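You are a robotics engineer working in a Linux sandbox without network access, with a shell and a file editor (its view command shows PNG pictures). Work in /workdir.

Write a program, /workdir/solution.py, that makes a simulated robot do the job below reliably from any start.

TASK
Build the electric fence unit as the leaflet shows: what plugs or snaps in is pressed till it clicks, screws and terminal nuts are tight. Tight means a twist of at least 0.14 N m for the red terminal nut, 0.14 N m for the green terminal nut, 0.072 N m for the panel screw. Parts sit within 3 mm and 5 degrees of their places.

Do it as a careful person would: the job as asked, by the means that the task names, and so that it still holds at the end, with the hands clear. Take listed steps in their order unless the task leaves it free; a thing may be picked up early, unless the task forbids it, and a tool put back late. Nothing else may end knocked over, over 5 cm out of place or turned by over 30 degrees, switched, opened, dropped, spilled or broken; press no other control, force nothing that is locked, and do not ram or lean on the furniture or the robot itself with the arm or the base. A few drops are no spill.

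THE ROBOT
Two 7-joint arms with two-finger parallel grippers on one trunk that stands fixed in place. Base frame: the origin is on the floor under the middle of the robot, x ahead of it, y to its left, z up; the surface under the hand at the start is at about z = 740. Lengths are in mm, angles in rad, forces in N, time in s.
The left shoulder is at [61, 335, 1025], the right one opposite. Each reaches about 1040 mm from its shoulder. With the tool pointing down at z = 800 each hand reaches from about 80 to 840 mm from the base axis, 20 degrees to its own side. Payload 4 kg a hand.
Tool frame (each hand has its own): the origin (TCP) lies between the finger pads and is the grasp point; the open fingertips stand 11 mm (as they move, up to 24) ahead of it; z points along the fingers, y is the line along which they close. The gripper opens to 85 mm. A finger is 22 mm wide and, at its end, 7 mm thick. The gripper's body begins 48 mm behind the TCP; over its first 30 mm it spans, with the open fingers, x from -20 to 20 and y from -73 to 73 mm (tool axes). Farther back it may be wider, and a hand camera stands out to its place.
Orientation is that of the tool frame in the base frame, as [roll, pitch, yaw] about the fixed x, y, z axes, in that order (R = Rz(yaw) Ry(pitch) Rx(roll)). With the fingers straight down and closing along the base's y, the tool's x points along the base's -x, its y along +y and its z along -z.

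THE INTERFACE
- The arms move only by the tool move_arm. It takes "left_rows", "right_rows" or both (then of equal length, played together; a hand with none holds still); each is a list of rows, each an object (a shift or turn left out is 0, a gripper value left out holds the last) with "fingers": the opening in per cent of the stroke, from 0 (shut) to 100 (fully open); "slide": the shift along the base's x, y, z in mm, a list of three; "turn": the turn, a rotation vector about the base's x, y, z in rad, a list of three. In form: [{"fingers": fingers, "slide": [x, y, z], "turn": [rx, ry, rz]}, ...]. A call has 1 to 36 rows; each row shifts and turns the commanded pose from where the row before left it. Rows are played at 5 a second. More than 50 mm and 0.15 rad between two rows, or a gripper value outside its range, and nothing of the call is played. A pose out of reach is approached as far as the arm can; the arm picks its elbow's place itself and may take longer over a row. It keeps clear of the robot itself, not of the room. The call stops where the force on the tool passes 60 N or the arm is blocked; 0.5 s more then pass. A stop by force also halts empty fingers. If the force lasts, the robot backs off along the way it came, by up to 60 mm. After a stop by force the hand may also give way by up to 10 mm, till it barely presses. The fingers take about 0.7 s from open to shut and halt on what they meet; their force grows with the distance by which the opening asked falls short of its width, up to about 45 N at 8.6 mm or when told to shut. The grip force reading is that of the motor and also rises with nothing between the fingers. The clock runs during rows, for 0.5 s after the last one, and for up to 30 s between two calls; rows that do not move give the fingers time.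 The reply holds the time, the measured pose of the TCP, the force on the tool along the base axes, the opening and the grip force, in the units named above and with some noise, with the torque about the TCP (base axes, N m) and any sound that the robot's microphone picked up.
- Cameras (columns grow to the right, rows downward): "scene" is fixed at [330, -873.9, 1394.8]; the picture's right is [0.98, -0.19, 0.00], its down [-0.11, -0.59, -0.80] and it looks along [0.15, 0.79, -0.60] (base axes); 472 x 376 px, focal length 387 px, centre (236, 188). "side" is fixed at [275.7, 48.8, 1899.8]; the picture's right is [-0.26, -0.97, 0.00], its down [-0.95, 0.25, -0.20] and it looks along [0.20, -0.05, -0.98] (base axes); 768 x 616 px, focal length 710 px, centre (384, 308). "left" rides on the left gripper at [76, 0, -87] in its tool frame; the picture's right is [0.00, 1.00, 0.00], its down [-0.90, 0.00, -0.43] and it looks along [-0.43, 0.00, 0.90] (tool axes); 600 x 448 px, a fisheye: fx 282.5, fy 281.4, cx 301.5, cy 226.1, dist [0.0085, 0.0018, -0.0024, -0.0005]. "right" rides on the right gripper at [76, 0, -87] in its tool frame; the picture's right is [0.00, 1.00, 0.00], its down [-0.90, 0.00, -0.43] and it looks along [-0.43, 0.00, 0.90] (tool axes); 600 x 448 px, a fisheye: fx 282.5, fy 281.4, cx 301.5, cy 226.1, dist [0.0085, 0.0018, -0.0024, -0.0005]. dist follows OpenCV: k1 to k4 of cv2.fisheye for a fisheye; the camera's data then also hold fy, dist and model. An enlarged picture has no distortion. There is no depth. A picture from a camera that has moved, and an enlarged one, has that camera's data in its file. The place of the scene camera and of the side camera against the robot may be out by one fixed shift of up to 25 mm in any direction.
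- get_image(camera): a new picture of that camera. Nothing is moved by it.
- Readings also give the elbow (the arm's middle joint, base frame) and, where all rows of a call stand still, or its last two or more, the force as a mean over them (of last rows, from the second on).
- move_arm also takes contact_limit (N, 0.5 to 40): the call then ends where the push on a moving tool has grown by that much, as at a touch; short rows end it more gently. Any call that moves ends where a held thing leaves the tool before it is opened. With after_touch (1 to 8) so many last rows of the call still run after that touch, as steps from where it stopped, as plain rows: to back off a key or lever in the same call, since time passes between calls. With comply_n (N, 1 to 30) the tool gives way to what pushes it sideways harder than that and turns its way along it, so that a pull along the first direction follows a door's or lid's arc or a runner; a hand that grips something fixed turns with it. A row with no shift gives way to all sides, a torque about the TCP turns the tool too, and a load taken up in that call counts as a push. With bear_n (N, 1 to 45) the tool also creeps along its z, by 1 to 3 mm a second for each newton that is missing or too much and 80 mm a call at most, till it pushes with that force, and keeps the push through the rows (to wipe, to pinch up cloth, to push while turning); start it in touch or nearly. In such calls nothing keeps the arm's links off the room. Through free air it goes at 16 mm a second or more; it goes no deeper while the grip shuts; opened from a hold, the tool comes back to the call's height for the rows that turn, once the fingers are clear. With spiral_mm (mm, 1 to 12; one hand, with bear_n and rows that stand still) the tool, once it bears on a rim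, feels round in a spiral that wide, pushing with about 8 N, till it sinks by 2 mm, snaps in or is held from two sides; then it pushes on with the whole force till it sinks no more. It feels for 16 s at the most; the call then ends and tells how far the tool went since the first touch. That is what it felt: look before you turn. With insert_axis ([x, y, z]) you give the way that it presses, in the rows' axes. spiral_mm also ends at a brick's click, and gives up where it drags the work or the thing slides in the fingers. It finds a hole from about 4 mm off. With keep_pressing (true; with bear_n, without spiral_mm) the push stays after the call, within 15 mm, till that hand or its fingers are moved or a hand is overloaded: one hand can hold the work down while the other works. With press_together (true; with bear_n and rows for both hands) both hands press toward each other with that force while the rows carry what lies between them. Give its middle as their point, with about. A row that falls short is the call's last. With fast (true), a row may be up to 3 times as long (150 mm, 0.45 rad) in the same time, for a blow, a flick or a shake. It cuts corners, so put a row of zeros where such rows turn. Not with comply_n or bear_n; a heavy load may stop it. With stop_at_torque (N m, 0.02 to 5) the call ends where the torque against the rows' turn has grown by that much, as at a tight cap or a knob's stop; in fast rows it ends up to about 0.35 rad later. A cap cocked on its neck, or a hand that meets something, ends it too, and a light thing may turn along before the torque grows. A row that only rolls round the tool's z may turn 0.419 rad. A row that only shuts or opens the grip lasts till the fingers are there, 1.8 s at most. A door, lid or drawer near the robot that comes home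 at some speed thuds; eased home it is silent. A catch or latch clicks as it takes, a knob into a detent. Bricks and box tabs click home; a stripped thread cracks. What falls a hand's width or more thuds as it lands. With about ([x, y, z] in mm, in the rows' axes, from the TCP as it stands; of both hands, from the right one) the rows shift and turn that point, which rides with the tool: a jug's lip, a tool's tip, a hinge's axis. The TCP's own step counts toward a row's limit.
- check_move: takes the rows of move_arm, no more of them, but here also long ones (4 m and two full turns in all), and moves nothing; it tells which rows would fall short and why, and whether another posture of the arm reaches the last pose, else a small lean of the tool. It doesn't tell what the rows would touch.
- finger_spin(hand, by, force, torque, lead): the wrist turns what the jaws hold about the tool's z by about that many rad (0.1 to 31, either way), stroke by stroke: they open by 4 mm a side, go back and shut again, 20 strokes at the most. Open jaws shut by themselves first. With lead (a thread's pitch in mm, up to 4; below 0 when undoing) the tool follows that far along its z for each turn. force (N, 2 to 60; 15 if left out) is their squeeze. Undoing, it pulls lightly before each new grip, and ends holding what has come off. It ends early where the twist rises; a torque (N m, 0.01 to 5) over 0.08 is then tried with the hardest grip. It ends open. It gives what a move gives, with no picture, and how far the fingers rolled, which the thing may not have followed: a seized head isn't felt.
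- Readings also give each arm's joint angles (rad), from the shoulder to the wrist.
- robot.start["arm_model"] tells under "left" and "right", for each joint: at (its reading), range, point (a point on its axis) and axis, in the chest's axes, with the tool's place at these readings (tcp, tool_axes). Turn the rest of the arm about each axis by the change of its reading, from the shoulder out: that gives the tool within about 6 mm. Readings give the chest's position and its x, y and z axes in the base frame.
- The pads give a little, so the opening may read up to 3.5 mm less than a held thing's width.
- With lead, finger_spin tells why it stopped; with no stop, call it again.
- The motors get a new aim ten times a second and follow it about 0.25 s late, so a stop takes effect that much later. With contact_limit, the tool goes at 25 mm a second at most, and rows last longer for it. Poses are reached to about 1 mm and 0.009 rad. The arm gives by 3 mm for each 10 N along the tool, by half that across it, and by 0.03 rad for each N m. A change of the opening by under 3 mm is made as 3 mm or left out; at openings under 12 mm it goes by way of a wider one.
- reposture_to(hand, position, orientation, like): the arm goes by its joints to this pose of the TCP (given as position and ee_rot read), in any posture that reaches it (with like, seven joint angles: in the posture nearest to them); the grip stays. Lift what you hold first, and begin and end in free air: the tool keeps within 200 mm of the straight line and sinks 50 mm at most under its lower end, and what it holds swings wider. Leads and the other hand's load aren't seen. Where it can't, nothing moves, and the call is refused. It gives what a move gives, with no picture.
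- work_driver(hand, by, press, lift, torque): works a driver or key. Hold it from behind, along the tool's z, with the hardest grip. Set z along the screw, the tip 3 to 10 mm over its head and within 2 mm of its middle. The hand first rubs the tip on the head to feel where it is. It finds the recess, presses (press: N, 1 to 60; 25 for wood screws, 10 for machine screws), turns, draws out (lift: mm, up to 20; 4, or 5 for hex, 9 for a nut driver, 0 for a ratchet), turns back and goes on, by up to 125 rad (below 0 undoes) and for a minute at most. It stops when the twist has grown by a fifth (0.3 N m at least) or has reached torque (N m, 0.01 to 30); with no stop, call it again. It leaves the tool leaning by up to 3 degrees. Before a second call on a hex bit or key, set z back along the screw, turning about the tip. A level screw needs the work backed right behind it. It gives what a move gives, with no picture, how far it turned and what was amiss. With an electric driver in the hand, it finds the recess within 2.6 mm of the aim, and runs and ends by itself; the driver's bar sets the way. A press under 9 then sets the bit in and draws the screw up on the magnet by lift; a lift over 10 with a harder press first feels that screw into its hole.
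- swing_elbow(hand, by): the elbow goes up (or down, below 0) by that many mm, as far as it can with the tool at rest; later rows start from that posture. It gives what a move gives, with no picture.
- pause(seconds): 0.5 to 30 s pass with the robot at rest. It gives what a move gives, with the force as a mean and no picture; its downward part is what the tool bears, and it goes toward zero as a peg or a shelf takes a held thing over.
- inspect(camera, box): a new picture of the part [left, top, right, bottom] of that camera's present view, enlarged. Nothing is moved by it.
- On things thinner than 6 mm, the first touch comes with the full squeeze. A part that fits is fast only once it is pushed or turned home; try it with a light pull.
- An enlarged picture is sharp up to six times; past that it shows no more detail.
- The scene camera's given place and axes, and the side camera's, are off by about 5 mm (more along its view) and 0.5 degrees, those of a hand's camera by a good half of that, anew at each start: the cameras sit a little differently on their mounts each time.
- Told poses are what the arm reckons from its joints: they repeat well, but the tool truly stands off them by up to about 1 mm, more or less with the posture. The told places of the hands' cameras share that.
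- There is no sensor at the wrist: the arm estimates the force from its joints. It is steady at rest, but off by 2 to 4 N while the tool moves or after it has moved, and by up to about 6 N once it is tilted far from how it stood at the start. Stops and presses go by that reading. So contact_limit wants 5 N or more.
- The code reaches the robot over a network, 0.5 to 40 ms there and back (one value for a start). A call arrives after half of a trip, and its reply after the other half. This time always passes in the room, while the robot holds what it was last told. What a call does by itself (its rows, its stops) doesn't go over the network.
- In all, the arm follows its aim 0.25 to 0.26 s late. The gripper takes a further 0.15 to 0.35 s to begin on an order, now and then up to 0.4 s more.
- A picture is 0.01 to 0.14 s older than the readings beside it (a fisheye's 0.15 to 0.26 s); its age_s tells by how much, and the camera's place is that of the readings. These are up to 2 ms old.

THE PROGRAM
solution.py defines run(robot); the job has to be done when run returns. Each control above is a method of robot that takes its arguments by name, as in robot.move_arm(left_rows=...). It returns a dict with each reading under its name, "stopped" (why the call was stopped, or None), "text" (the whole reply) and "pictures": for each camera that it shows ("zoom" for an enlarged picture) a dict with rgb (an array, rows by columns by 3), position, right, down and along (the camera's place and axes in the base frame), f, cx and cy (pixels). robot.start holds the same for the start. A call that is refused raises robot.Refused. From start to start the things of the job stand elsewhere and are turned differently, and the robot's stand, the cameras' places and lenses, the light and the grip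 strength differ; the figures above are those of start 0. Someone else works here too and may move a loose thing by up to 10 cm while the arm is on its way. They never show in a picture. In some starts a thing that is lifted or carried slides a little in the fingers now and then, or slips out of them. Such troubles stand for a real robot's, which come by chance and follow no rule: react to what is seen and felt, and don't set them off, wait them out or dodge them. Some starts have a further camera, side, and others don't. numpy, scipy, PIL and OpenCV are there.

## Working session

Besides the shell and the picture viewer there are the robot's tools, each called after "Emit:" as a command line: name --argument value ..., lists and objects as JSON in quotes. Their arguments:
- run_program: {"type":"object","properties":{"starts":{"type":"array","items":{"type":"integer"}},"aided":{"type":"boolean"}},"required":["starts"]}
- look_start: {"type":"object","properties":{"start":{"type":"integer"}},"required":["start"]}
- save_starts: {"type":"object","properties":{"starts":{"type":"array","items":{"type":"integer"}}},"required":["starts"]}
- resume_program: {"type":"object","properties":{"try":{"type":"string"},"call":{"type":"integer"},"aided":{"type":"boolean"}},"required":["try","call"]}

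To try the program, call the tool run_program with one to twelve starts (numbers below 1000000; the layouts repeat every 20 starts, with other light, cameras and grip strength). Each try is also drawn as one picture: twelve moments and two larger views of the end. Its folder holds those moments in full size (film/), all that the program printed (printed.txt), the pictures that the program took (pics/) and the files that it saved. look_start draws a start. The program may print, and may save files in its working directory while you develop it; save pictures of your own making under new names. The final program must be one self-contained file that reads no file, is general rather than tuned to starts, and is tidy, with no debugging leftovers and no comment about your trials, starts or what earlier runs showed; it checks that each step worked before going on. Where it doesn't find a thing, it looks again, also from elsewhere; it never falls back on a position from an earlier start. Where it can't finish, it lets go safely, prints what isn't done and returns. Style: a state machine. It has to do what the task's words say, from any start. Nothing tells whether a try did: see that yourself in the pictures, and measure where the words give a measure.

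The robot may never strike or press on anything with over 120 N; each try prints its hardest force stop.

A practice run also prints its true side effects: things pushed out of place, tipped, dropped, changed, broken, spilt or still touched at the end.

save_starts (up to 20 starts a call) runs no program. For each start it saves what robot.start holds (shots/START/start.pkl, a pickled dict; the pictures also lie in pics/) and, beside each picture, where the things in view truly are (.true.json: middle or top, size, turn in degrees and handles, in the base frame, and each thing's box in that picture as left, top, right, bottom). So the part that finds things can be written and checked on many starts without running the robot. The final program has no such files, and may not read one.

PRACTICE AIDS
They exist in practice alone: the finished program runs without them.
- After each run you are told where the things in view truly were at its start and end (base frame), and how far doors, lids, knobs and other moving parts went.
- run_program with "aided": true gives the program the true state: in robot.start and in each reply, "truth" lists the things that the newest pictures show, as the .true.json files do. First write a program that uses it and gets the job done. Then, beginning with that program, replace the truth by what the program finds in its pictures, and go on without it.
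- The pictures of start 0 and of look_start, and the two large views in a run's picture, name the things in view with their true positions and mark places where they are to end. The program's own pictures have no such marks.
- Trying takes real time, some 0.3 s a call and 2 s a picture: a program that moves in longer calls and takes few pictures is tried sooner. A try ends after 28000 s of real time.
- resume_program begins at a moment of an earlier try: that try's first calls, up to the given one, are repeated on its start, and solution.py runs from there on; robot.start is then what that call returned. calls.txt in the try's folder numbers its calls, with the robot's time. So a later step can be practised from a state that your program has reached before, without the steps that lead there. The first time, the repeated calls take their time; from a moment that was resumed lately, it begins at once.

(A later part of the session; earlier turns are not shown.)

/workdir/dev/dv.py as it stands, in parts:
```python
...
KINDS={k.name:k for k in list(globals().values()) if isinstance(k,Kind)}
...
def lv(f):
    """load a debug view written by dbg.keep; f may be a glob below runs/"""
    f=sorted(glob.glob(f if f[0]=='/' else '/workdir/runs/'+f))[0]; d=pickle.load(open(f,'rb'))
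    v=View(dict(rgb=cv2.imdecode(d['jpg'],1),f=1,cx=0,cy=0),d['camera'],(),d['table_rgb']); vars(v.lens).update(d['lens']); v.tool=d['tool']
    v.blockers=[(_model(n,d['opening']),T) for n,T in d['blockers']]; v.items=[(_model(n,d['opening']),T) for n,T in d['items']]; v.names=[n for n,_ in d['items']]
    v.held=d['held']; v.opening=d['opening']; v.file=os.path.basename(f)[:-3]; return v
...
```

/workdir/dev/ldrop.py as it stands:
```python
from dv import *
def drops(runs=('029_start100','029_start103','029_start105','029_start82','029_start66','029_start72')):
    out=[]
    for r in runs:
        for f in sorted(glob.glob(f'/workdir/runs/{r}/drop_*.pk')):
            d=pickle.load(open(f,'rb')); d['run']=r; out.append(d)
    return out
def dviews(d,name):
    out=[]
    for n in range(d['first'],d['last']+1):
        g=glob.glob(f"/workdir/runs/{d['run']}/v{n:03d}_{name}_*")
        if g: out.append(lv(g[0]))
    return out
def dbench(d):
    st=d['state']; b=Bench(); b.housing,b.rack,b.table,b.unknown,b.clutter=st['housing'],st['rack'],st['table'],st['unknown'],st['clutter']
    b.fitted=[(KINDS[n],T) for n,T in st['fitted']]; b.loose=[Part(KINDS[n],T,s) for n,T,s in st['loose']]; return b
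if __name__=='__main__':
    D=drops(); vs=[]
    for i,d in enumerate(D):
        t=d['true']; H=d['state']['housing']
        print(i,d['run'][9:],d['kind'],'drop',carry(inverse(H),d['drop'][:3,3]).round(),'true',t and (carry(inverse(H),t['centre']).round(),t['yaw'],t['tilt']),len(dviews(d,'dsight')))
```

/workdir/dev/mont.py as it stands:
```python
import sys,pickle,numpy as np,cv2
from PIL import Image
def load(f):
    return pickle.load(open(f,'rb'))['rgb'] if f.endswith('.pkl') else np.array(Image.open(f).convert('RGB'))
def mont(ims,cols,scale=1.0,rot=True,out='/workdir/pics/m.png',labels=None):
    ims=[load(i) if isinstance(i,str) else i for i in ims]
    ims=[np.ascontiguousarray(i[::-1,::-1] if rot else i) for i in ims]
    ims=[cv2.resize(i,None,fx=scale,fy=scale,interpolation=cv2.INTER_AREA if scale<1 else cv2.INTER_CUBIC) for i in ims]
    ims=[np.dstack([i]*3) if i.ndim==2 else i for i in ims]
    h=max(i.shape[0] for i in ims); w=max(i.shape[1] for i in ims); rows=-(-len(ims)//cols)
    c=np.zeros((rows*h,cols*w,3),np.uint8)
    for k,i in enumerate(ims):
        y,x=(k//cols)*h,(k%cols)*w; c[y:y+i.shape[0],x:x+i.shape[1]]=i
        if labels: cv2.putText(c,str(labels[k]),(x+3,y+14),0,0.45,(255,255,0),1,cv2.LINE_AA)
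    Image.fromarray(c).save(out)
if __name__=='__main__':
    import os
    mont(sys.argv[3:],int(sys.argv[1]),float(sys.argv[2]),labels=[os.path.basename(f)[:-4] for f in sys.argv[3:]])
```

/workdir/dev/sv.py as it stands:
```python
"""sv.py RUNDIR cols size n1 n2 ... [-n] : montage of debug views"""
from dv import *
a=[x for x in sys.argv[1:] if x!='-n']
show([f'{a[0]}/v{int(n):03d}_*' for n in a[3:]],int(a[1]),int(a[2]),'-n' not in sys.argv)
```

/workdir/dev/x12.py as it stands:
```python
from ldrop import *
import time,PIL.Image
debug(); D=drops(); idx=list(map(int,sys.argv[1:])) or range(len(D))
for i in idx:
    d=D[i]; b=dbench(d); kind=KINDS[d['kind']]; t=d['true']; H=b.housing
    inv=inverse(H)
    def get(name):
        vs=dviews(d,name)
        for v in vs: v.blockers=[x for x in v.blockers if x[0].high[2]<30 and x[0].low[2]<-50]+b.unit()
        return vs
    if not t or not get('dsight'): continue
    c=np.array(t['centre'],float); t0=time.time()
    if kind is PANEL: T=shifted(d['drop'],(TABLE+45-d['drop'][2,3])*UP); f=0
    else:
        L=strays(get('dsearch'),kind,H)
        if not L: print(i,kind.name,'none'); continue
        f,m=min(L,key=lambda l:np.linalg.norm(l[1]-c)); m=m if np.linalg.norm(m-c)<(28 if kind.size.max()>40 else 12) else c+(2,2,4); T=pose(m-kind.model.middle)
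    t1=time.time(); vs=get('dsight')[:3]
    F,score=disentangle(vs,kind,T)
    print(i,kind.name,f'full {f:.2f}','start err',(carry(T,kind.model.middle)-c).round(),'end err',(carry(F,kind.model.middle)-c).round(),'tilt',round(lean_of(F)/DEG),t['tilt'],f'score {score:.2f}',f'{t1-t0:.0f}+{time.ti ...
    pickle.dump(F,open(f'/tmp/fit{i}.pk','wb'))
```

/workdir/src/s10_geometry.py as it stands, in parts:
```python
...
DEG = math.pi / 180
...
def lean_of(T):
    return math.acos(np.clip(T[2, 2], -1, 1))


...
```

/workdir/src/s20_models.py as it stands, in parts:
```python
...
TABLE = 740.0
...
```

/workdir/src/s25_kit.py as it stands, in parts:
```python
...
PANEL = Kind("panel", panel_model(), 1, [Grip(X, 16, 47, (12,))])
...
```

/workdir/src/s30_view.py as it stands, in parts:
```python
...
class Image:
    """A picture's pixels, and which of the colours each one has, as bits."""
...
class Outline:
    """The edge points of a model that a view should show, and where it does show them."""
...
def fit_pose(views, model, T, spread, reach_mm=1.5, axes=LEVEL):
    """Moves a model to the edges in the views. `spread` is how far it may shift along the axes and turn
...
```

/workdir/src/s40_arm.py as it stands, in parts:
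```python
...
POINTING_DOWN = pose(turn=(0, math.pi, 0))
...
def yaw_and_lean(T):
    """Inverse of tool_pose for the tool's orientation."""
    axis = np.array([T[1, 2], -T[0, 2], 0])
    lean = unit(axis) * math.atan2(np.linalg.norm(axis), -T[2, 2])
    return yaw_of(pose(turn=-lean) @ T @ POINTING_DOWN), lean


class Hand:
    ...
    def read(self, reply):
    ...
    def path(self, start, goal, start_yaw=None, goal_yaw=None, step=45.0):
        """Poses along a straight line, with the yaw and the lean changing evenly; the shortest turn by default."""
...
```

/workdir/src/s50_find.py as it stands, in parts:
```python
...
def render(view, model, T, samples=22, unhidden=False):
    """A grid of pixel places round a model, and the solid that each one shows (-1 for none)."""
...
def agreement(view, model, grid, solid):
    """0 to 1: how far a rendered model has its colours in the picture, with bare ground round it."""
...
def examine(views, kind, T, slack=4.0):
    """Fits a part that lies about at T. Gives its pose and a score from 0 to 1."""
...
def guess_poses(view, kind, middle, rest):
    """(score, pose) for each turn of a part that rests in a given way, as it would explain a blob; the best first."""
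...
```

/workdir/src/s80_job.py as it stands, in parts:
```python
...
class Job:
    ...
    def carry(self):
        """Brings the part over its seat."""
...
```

```bash
cd /workdir/dev; (timeout 560 python3 x12.py > /tmp/x12.txt 2>&1 &) ; ls ../runs/031_start135/*knob*.vw | sed 's/.*\///;s/_knob.vw//' | tr '\n' ' '; ./lg 031_start135 2310 2640 | cut -c1-170 | grep -v 'rest [0-9]'
```

```text
v337_sight v338_hover v339_search v340_search v341_search v342_search v343_slant v344_slant v345_slant v346_sight v347_hover v348_held v349_slant v350_slant v351_slant v352_sight v353_hover v354_held v355_parent v356_parent v357_held v358_hidden v359_search v360_search v361_search v362_search v363_slant v364_slant v365_slant v366_sight v367_hidden v368_held v369_slant v370_slant v371_slant v372_sight v373_hover v374_held v375_slant v376_slant v377_slant v378_sight v379_hover v380_held 2311   hover [-0.15 -0.76 -0.47] 0.0 0.88
2318 == take knob
2320 == carry knob
2324 SETBACK the right hand was stopped: stopped in row 11 (right hand): the held thing left the tool; the commanded pose is now the measured one
2324 == recover knob
2328 == search knob
2334 sighting knob [ 636.07 -257.9   747.62] 180 0.78 doubt 0.0
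2334 stock knob [ 636.08 -257.87  755.99] 126 180 0.78
2334 == choose knob [real 3690 cpu 349 MB 511]
2334 == sight knob
2348   made out  0.69
2348   sight [-0.4  -0.13 -1.49] -141.8 lean 179 0.69
2348 == prepare knob
2348   holds 38 60 0
2348   holds 38 60 0
2348   rough 7200 60
2348   plan right via [ 521.97 -397.88] tilt 179 rough cost 0.1 grasp -0.1 23 lean [0. 0. 0.] [0. 0. 0.]
2348 == approach knob
2382   hover [ 1.53 -0.56  1.28] -37.0 0.91
2387 == take knob
2390 == carry knob
2394 == align knob
2395   in hand [-0.58  0.2   0.14] raw 0.1 [ 0.72  1.01 -0.14] 0.8 0.81
2398 == insert knob
2400   touch -3.1 True
2400 == release knob
2403 == sight knob
2416   made out  0.44
2416   sight [ -0.41   0.55 -18.18] 109.0 lean 0 0.44
2416 == prepare knob
2416   holds 64 60 30
2416   plan right direct  cost 0.7 grasp 0.0 22.2 lean [-0.1   0.13  0.  ] [-0.  0.  0.]
2416 == approach knob
2421   hover [ 1.84 -0.58  3.  ] -0.0 0.57
2426 == take knob
2428 == carry knob
2432 == align knob
2433   in hand [-1.14 -0.23  0.41] raw 0.4 [-1.08  3.21  0.17] 0.54 0.55
2433   parent [ 0.79  0.21 -0.08] -0.05 0.87
2436 == insert knob
2439   touch 11.4 False
2441   pressed 0 11.4 False [-0.12 -0.16 11.41]
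2443   pressed 28 6.2 False [2.48 1.74 6.21]
2444   pressed 36 -5.8 False [ 6.78  3.94 -5.79]
2445   in hand [ 5.28  3.3  12.97] raw 13.5 [-6.29 14.47 -0.67] 0.17 0.44
2445   beside [13.18  7.4   7.37] 14.6 0.44
2445 == release knob
2449 == secure knob
2449 == push knob
2456   top felt -2.3
2460   pushed -5.8 False
2460 == prepare knob
2460   holds 76 60 52
2460   plan right direct  cost 1.3 grasp 0.0 22.2 lean [-0.  0.  0.] [-0.  0.  0.]
2460 == approach knob
2463   hidden 0.5
2470 == take knob
2472 SETBACK the fingers shut to 5.9 mm on the knob
2472 == recover knob
2476 == search knob
2482 sighting knob [656.26  12.36 839.19] 0 0.64 doubt 0.0
2482 stock knob [656.26  12.36 830.81] 0 0 0.64
2482 == choose knob [real 3916 cpu 389 MB 511]
2482 == sight knob
2495     askew 90:9.9/0.44 3:5.9/0.26 20:5.3/0.22 40:5.2/0.22 47:5.0/0.23 69:4.8/0.21
2495   made out askew 0.67
2495   sight [-8.01 -3.8   6.06] 37.6 lean 90 0.67
2495 == prepare knob
2495   rough 6798 60
2524   plan left via [534.8  377.73] tilt 90 rough cost 5.3 grasp 4.0 26 lean [-0.  0.  0.] [-0.  0.  0.]
2524 == approach knob
2528   hidden 0.93
2531 == take knob
2535 == carry knob
2544 == align knob
2545   in hand [ 0.7   0.48 -5.87] raw -5.5 [-0.54  1.29 -0.54] 0.21 0.26
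2545 == insert knob
2547   touch -3.4 True
2547 == release knob
2550 == sight knob
2562   made out  0.59
2562   sight [14.91  4.16 -1.33] 179.8 lean 88 0.59
2562 == prepare knob
2562   holds 74 60 0
2562   plan left via [547.92 387.92] tilt 91  cost 1.4 grasp 1.0 22.7 lean [-0.19  1.84  0.  ] [ 0.88 -0.88  0.  ]
2562 == approach knob
2569   hover [-0.   -0.09 -0.82] -0.2 0.75
2573 == take knob
2576 == carry knob
2578 == align knob
2578   in hand [ 0.02  0.2  -0.26] raw -0.6 [ 0.44 -0.43  0.14] 0.9 0.9
2580 == insert knob
2583   touch -2.2 True
2583 == release knob
2585 == sight knob
2599   made out  0.59
2599   sight [10.82 11.08 -1.4 ] -178.8 lean 87 0.59
2599 == prepare knob
2599   holds 143 60 0
2599   plan left via [542. 382.] tilt 0  cost 15.6 grasp 3.1 22.7 lean [ 22.72 -23.22   0.  ] [-14.24 -53.13   0.  ]
2599 == approach knob
2609   hover [-0.04 -0.09  0.19] -0.1 0.37
2615 == take knob
2618 == carry knob
2622 == align knob
2623   in hand [-0.36 -0.38  0.11] raw 0.4 [ 0.37  0.59 -0.31] 0.95 0.76
2628 == insert knob
2630   touch -0.7 True
2630 == release knob
2633 == sight knob
2633 SETBACK row 20 steps farther than a row can; nothing moved
2633 == recover knob
2636 == search knob
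2636 SETBACK row 16 steps farther than a row can; nothing moved
2636 == recover knob
2639 == survey knob
2639 SETBACK row 12 steps farther than a row can; nothing moved
2639 == recover knob
```

```bash
cd /workdir/dev; python3 sv.py 031_start135 6 320 343 344 345 347 348 349 350 351 353 354 357 363 364 365 369 370 371 373 375 376 377 379 380 337
```

```text
(no output)
```

View /workdir/pics/m.png

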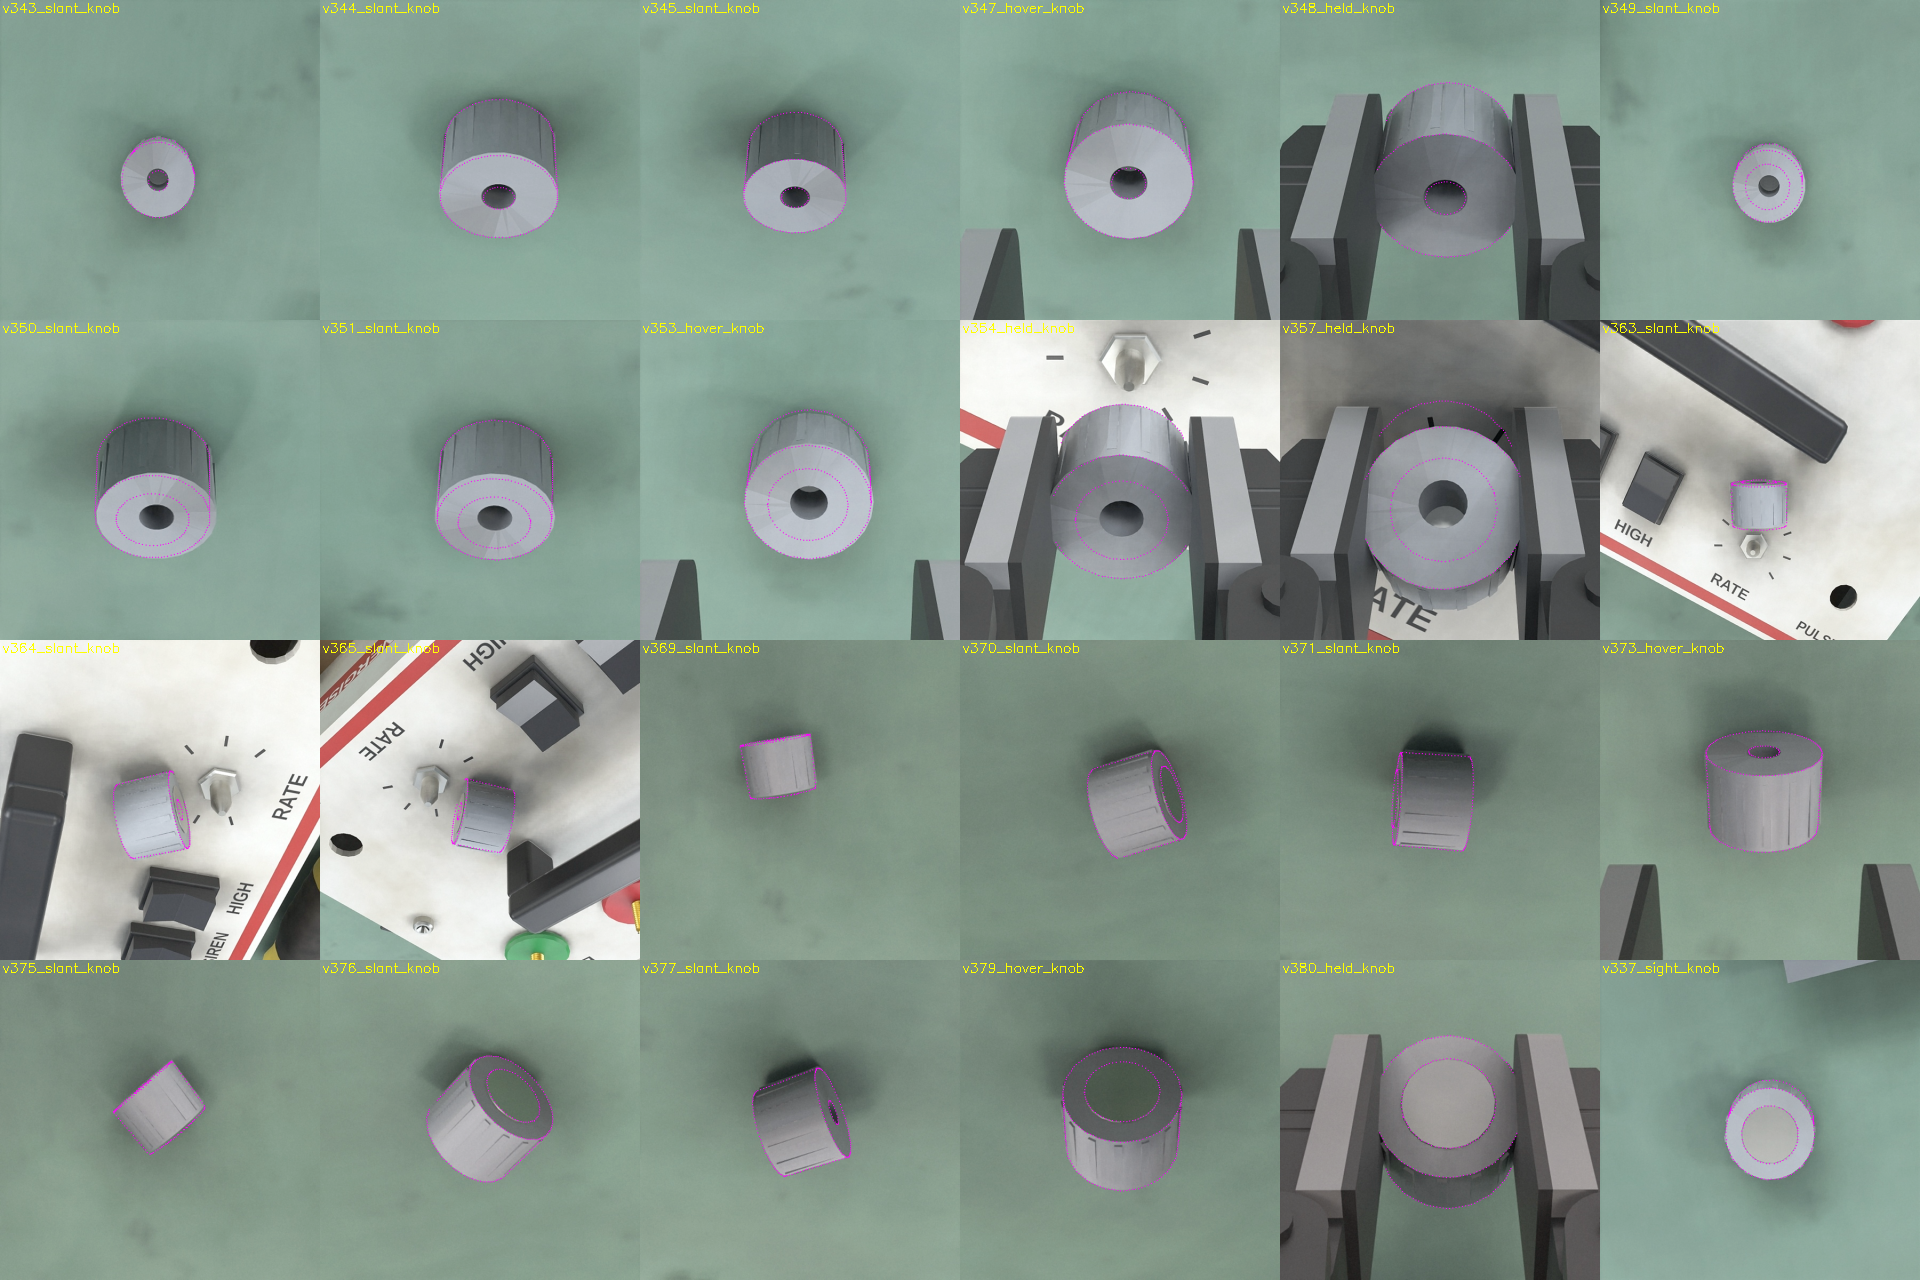

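```bash
cd /workdir/dev; ./lg 031_start135 2334 2420 | grep 'rest [0-9]\|made'; cat /tmp/x12.txt | grep -v askew; ./lg 031_start135 2626 2640 all
```

```text
2348     rest 0 score 0.46 edges 838 z 0.0 worth 2.49
2348     rest 91 score 0.27 edges 781 z 0.2 worth 1.45
2348     rest 91 score 0.28 edges 773 z 0.1 worth 1.47
2348     rest 91 score 0.29 edges 801 z 0.0 worth 1.53
2348     rest 91 score 0.28 edges 774 z 0.1 worth 1.49
2348     rest 180 score 0.69 edges 711 z 1.1 worth 3.58
2348   made out  0.69
2416     rest 0 score 0.44 edges 891 z 0.5 worth 2.38
2416     rest 91 score 0.27 edges 784 z 0.1 worth 1.44
2416     rest 91 score 0.27 edges 838 z 0.0 worth 1.43
2416     rest 91 score 0.19 edges 844 z 0.1 worth 1.04
2416     rest 91 score 0.25 edges 855 z 0.1 worth 1.34
2416     rest 180 score 0.45 edges 754 z 0.3 worth 2.36
2416   made out  0.44
      ~2626.2 l [527.2 386.8 789.5] F [ 0.6 -0.4  0.4] w 21.7 tw -0.7 q [-1.3  1.6 -1.2  2.4  2.8  0.9 -1.4]
      ~2627.6 l [525.9 385.6 789.1] F [-0.6 -0.8 -0.4] w 21.7 tw -0.7 q [-1.3  1.6 -1.2  2.5  2.8  0.9 -1.4]
2628 == insert knob
      ~2630.1 l [526.2 386.8 764. ] F [ 0.2 -0.3  5.2] w 21.7 tw -0.7 q [-1.3  1.7 -1.2  2.4  2.9  0.9 -1.3]
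2630   touch -0.7 True
2630 == release knob
      ~2631.7 l [526.1 386.9 764. ] F [ 0.4 -0.5  0.7] w 28.3 tw -0.7 q [-1.3  1.7 -1.2  2.4  2.9  1.  -1.3]
      ~2632.8 l [526.7 386.4 792.7] F [ 0.3 -0.8 -1.2] w 28.3 tw -0.7 q [-1.3  1.6 -1.3  2.5  2.8  1.  -1.3]
2633 == sight knob
2633 SETBACK row 20 steps farther than a row can; nothing moved
2633 == recover knob
      ~2634.2 l [526.2 386.5 792.2] F [ 0.5 -0.7 -1.4] w 28.3 tw -0.7 q [-1.3  1.6 -1.3  2.5  2.8  1.  -1.3]
      ~2635.7 l [526.2 386.6 841.9] F [ 0.2 -0.6 -2.6] w 28.3 tw -0.7 q [-1.3  1.5 -1.4  2.5  2.6  0.9 -1.3]
2636 == search knob
2636 SETBACK row 16 steps farther than a row can; nothing moved
2636 == recover knob
      ~2637.1 l [526.  386.1 841.7] F [ 0.2 -0.6 -2.5] w 28.3 tw -0.7 q [-1.3  1.5 -1.4  2.5  2.6  0.9 -1.3]
      ~2638.7 l [526.5 386.2 892.5] F [ 0.5 -0.6 -1.5] w 28.3 tw -0.7 q [-1.3  1.3 -1.5  2.5  2.4  0.8 -1.4]
2639 == survey knob
2639 SETBACK row 12 steps farther than a row can; nothing moved
2639 == recover knob
      ~2640.0 l [526.4 386.1 892. ] F [ 0.4 -0.6 -1.6] w 28.3 tw -0.7 q [-1.3  1.3 -1.5  2.5  2.4  0.8 -1.4]
```

```bash
cd /workdir/dev; sleep 200; grep -v askew /tmp/x12.txt; cat > x22.py <<'E'
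from dv import *
import re,time
def sets(pat):
    for run in sorted(glob.glob('/workdir/runs/'+pat)):
        fs=sorted(glob.glob(run+'/v*_slant_*.vw')); cur=[]
        for f in fs+[None]:
            n=f and int(os.path.basename(f)[1:4])
            if cur and (f is None or n!=cur[-1][0]+1): yield run.split('/')[-1],[c[1] for c in cur]; cur=[]
            if f: cur.append((n,f))
def alone(views,kind,T):
    out=[]
    for v in views:
        F,share=fit_pose([v],kind.model,T,(0.8,0.8,0.8,0.005,0.005,0.005),1.5)
        out.append((share,agreement(v,kind.model,*render(v,kind.model,F)),Outline(v,kind.model,F).expected))
    s,c,e=np.array(out).T
    return c.mean()*math.sqrt(np.average(s,weights=e+1))
if __name__=='__main__':
  for run,fs in sets(sys.argv[1]):
    vs=[lv(f) for f in fs]; kind=KINDS[vs[0].names[0]]; T=vs[0].items[0][1]
    if kind is PANEL or kind.name not in sys.argv[2:] and len(sys.argv)>2 or carry(T,kind.model.corners)[:,2].min()>TABLE+5+kind.stand: continue
    grid,solid=render(vs[0],kind.model,T); res={}
    for rest in kind.rests:
        for _,g in guess_poses(vs[0],kind,grid[solid>=0].mean(0),rest)[:4]:
            F,s=examine(vs,kind,g,6.0); e=sum(Outline(v,kind.model,F).expected for v in vs)
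            h=abs(carry(F,kind.model.corners)[:,2].min()-carry(rest,kind.model.corners)[:,2].min()); k=e**.25*math.exp(-max(h-1.5,0)/5)
            a=alone(vs,kind,F); key=(round(lean_of(rest)/DEG),round(yaw_and_lean(F@POINTING_DOWN)[1][0]*2),round(yaw_and_lean(F@POINTING_DOWN)[1][1]*2)) if 0.1<lean_of(rest)<3 else (round(lean_of(rest)/DEG),)
            res[key]=max(res.get(key,(0,0,0,0)),(a*k,a,s*k,s))
    A=sorted(res.items(),key=lambda r:-r[1][0])[:2]; B=sorted(res.items(),key=lambda r:-r[1][2])[:2]
    print(run,vs[0].file[:4],kind.name,'joint',*(f'{k[0]}:{v[3]:.2f}' for k,v in B),f'x{B[0][1][2]/max(B[-1][1][2],.01):.2f}','| alone',*(f'{k[0]}:{v[1]:.2f}' for k,v in A),f'x{A[0][1][0]/max(A[-1][1][0],.01):.2f}',flush=True)
E
timeout 350 python3 x22.py '031_start135'
```

```text
1 black rocker full 0.38 start err [-2. -1.  7.] end err [-1.  0. -0.] tilt 79 79 score 0.79 1+85s
3 screw full 0.86 start err [2. 2. 4.] end err [ 0.  0. -1.] tilt 68 67 score 0.71 2+15s
4 black rocker full 0.90 start err [-1.  2.  5.] end err [-1. -0. -0.] tilt 79 79 score 0.75 1+80s
7 screw full 1.00 start err [2. 2. 4.] end err [-2.  1. -1.] tilt 1 21 score 0.68 3+17s
031_start135 v129 screw joint 79:0.31 79:0.29 x1.09 | alone 79:0.32 79:0.28 x1.16
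031_start135 v135 screw joint 79:0.34 79:0.23 x1.48 | alone 79:0.35 79:0.26 x1.38
031_start135 v144 screw joint 79:0.32 79:0.24 x1.32 | alone 79:0.36 79:0.25 x1.44
031_start135 v153 screw joint 79:0.32 79:0.26 x1.22 | alone 79:0.36 79:0.31 x1.17
031_start135 v159 screw joint 79:0.31 79:0.23 x1.38 | alone 79:0.36 79:0.24 x1.51
031_start135 v168 screw joint 79:0.35 79:0.24 x1.41 | alone 79:0.36 79:0.25 x1.44
031_start135 v177 screw joint 79:0.36 79:0.29 x1.24 | alone 79:0.37 79:0.30 x1.26
031_start135 v183 screw joint 79:0.33 79:0.33 x1.03 | alone 79:0.33 79:0.33 x1.01
031_start135 v189 screw joint 79:0.31 79:0.28 x1.13 | alone 79:0.33 79:0.29 x1.16
031_start135 v195 screw joint 79:0.33 79:0.26 x1.27 | alone 79:0.33 79:0.28 x1.19
031_start135 v203 screw joint 79:0.31 79:0.27 x1.17 | alone 79:0.33 79:0.33 x1.02
031_start135 v209 screw joint 79:0.29 79:0.28 x1.01 | alone 79:0.30 79:0.30 x1.00
031_start135 v253 screw joint 79:0.48 79:0.48 x1.01 | alone 79:0.52 79:0.52 x1.00
031_start135 v259 screw joint 79:0.55 180:0.28 x1.83 | alone 79:0.58 180:0.28 x1.92
031_start135 v265 screw joint 0:0.58 180:0.42 x1.27 | alone 0:0.72 180:0.43 x1.51
031_start135 v274 screw joint 0:0.56 180:0.43 x1.18 | alone 0:0.64 180:0.44 x1.33
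031_start135 v343 knob joint 180:0.70 0:0.46 x1.45 | alone 180:0.74 0:0.45 x1.58
031_start135 v349 knob joint 0:0.43 180:0.44 x1.00 | alone 180:0.75 0:0.47 x1.53
031_start135 v369 knob joint 91:0.52 91:0.47 x1.11 | alone 91:0.58 91:0.51 x1.14
031_start135 v375 knob joint 91:0.58 91:0.39 x1.38 | alone 91:0.63 91:0.44 x1.32
```

```bash
cd /workdir/dev; export OMP_NUM_THREADS=1 OPENBLAS_NUM_THREADS=1; (timeout 570 python3 x22.py '029*' > /tmp/a.txt 2>&1 &); timeout 570 python3 x22.py '030*' > /tmp/b.txt 2>&1; cat /tmp/a.txt /tmp/b.txt; grep -v askew /tmp/x12.txt
```

```text
030_start66 v155 black rocker joint 0:0.86 180:0.48 x1.69 | alone 0:0.87 180:0.50 x1.67
030_start66 v169 black rocker joint 0:0.87 79:0.50 x1.64 | alone 0:0.91 79:0.52 x1.70
030_start66 v207 display joint 0:0.83 75:0.24 x3.27 | alone 0:0.94 180:0.26 x3.44
030_start68 v058 capacitor joint 0:0.79 180:0.59 x1.42 | alone 0:0.81 180:0.67 x1.29
030_start68 v091 siren joint 0:0.79 180:0.37 x2.26 | alone 0:0.88 180:0.51 x1.86
030_start68 v106 relay joint 0:0.80 36:0.44 x1.79 | alone 0:0.94 90:0.44 x2.03
030_start68 v169 red rocker joint 0:0.80 79:0.23 x3.37 | alone 0:0.84 79:0.26 x3.23
030_start68 v202 black rocker joint 0:0.87 180:0.51 x1.63 | alone 0:0.88 180:0.50 x1.68
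030_start72 v139 red rocker joint 0:0.75 79:0.26 x2.72 | alone 0:0.88 79:0.27 x3.04
030_start72 v156 black rocker joint 0:0.88 180:0.52 x1.65 | alone 0:0.92 180:0.55 x1.61
030_start72 v205 display joint 0:0.86 180:0.27 x3.08 | alone 0:0.86 180:0.27 x3.05
030_start74 v171 black rocker joint 0:0.85 79:0.55 x1.52 | alone 0:0.92 79:0.59 x1.55
030_start74 v185 knob joint 0:0.62 180:0.53 x1.21 | alone 0:0.71 180:0.59 x1.26
030_start77 v061 capacitor joint 0:0.81 180:0.67 x1.30 | alone 0:0.85 180:0.75 x1.22
030_start77 v100 relay joint 0:0.83 36:0.38 x2.09 | alone 0:0.88 90:0.46 x1.83
030_start77 v176 red rocker joint 0:0.78 79:0.23 x3.29 | alone 0:0.86 79:0.25 x3.40
030_start77 v199 black rocker joint 0:0.83 180:0.49 x1.62 | alone 0:0.85 180:0.54 x1.50
030_start77 v241 display joint 0:0.87 75:0.24 x3.49 | alone 0:0.89 75:0.26 x3.36
030_start81 v077 board joint 0:0.63 x1.00 | alone 0:0.67 x1.00
030_start81 v211 display joint 0:0.84 180:0.24 x3.31 | alone 0:0.90 180:0.25 x3.39
030_start82 v091 relay joint 0:0.83 90:0.51 x1.54 | alone 0:0.96 90:0.78 x1.17
030_start82 v171 red rocker joint 0:0.74 79:0.23 x3.12 | alone 0:0.91 79:0.26 x3.37
030_start82 v226 display joint 0:0.30 180:0.22 x1.28 | alone 0:0.32 180:0.25 x1.21
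030_start82 v232 display joint 0:0.88 180:0.27 x3.15 | alone 0:0.93 180:0.28 x3.13
030_start85 v202 red nut joint 90:0.55 90:0.47 x1.17 | alone 90:0.56 90:0.49 x1.15
030_start85 v208 red nut joint 0:0.90 180:0.50 x1.75 | alone 0:0.92 180:0.51 x1.74
030_start85 v217 red nut joint 180:0.88 0:0.48 x1.89 | alone 180:0.91 0:0.52 x1.81
030_start85 v223 red nut joint 90:0.80 0:0.46 x1.81 | alone 90:0.81 0:0.48 x1.74
030_start85 v232 red nut joint 0:0.84 180:0.50 x1.63 | alone 0:0.90 180:0.52 x1.69
1 black rocker full 0.38 start err [-2. -1.  7.] end err [-1.  0. -0.] tilt 79 79 score 0.79 1+85s
3 screw full 0.86 start err [2. 2. 4.] end err [ 0.  0. -1.] tilt 68 67 score 0.71 2+15s
4 black rocker full 0.90 start err [-1.  2.  5.] end err [-1. -0. -0.] tilt 79 79 score 0.75 1+80s
7 screw full 1.00 start err [2. 2. 4.] end err [-2.  1. -1.] tilt 1 21 score 0.68 3+17s
8 black rocker full 0.43 start err [ 2. -2.  7.] end err [ 0. -0. -0.] tilt 79 79 score 0.84 1+81s
9 display full 0.65 start err [-3. -3.  2.] end err [-1.  0. -1.] tilt 74 75 score 0.67 1+103s
10 red rocker full 0.52 start err [ 0. -6.  7.] end err [-0. -1. -0.] tilt 82 82 score 0.78 2+80s
```

```bash
cd /workdir/dev; top -bn1 | head -12; cat > x23.py <<'E'
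from dv import *
import zlib,PIL.Image
ims=[]
for s in (135,139,120,136,131,133):
    st=pickle.loads(zlib.decompress(open(sorted(glob.glob(f'/workdir/runs/031_start{s}/state_*'))[0],'rb').read()))
    im=np.zeros((*st['clutter'].shape,3),np.uint8); im[st['table']>0]=(0,90,50); im[st['clutter']]=(255,255,255)
    if s==135: im[int(491/4),int(990/4)]=(255,0,0)
    ims.append(cv2.resize(im[60:240,110:400][::-1,::-1],None,fx=2.2,fy=2.2,interpolation=cv2.INTER_NEAREST))
PIL.Image.fromarray(np.vstack([np.hstack(ims[:3]),np.hstack(ims[3:])])).save('/workdir/pics/m.png')
E
python3 x23.py
```

```text
top - 21:31:32 up 14:20,  0 users,  load average: 2.00, 1.98, 1.09
Tasks: 81 total, 2 running, 79 sleep, 0 d-sleep, 0 stopped, 0 zombie
%Cpu(s): 53.7 us,  0.0 sy,  0.0 ni, 46.3 id,  0.0 wa,  0.0 hi,  0.0 si,  0.0 st 
MiB Mem :   3984.7 total,   3201.2 free,    589.4 used,    464.3 buff/cache     
MiB Swap:      0.0 total,      0.0 free,      0.0 used.   3395.4 avail Mem 

  PID USER      PR  NI    VIRT    RES    SHR S  %CPU  %MEM     TIME+ COMMAND
17635 agent     20   0  754132 282616  58788 R 103.5   6.9   9:26.08 python3.13
17746 agent     20   0    8484   5576   3320 R   4.9   0.1   0:00.01 top
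    1 root      10 -10   67728  15748  10072 S   0.0   0.4   3:59.16 process_a+
    2 root      20   0       0      0      0 S   0.0   0.0   0:00.01 kthreadd
    3 root      20   0       0      0      0 S   0.0   0.0   0:00.00 pool_work+
```

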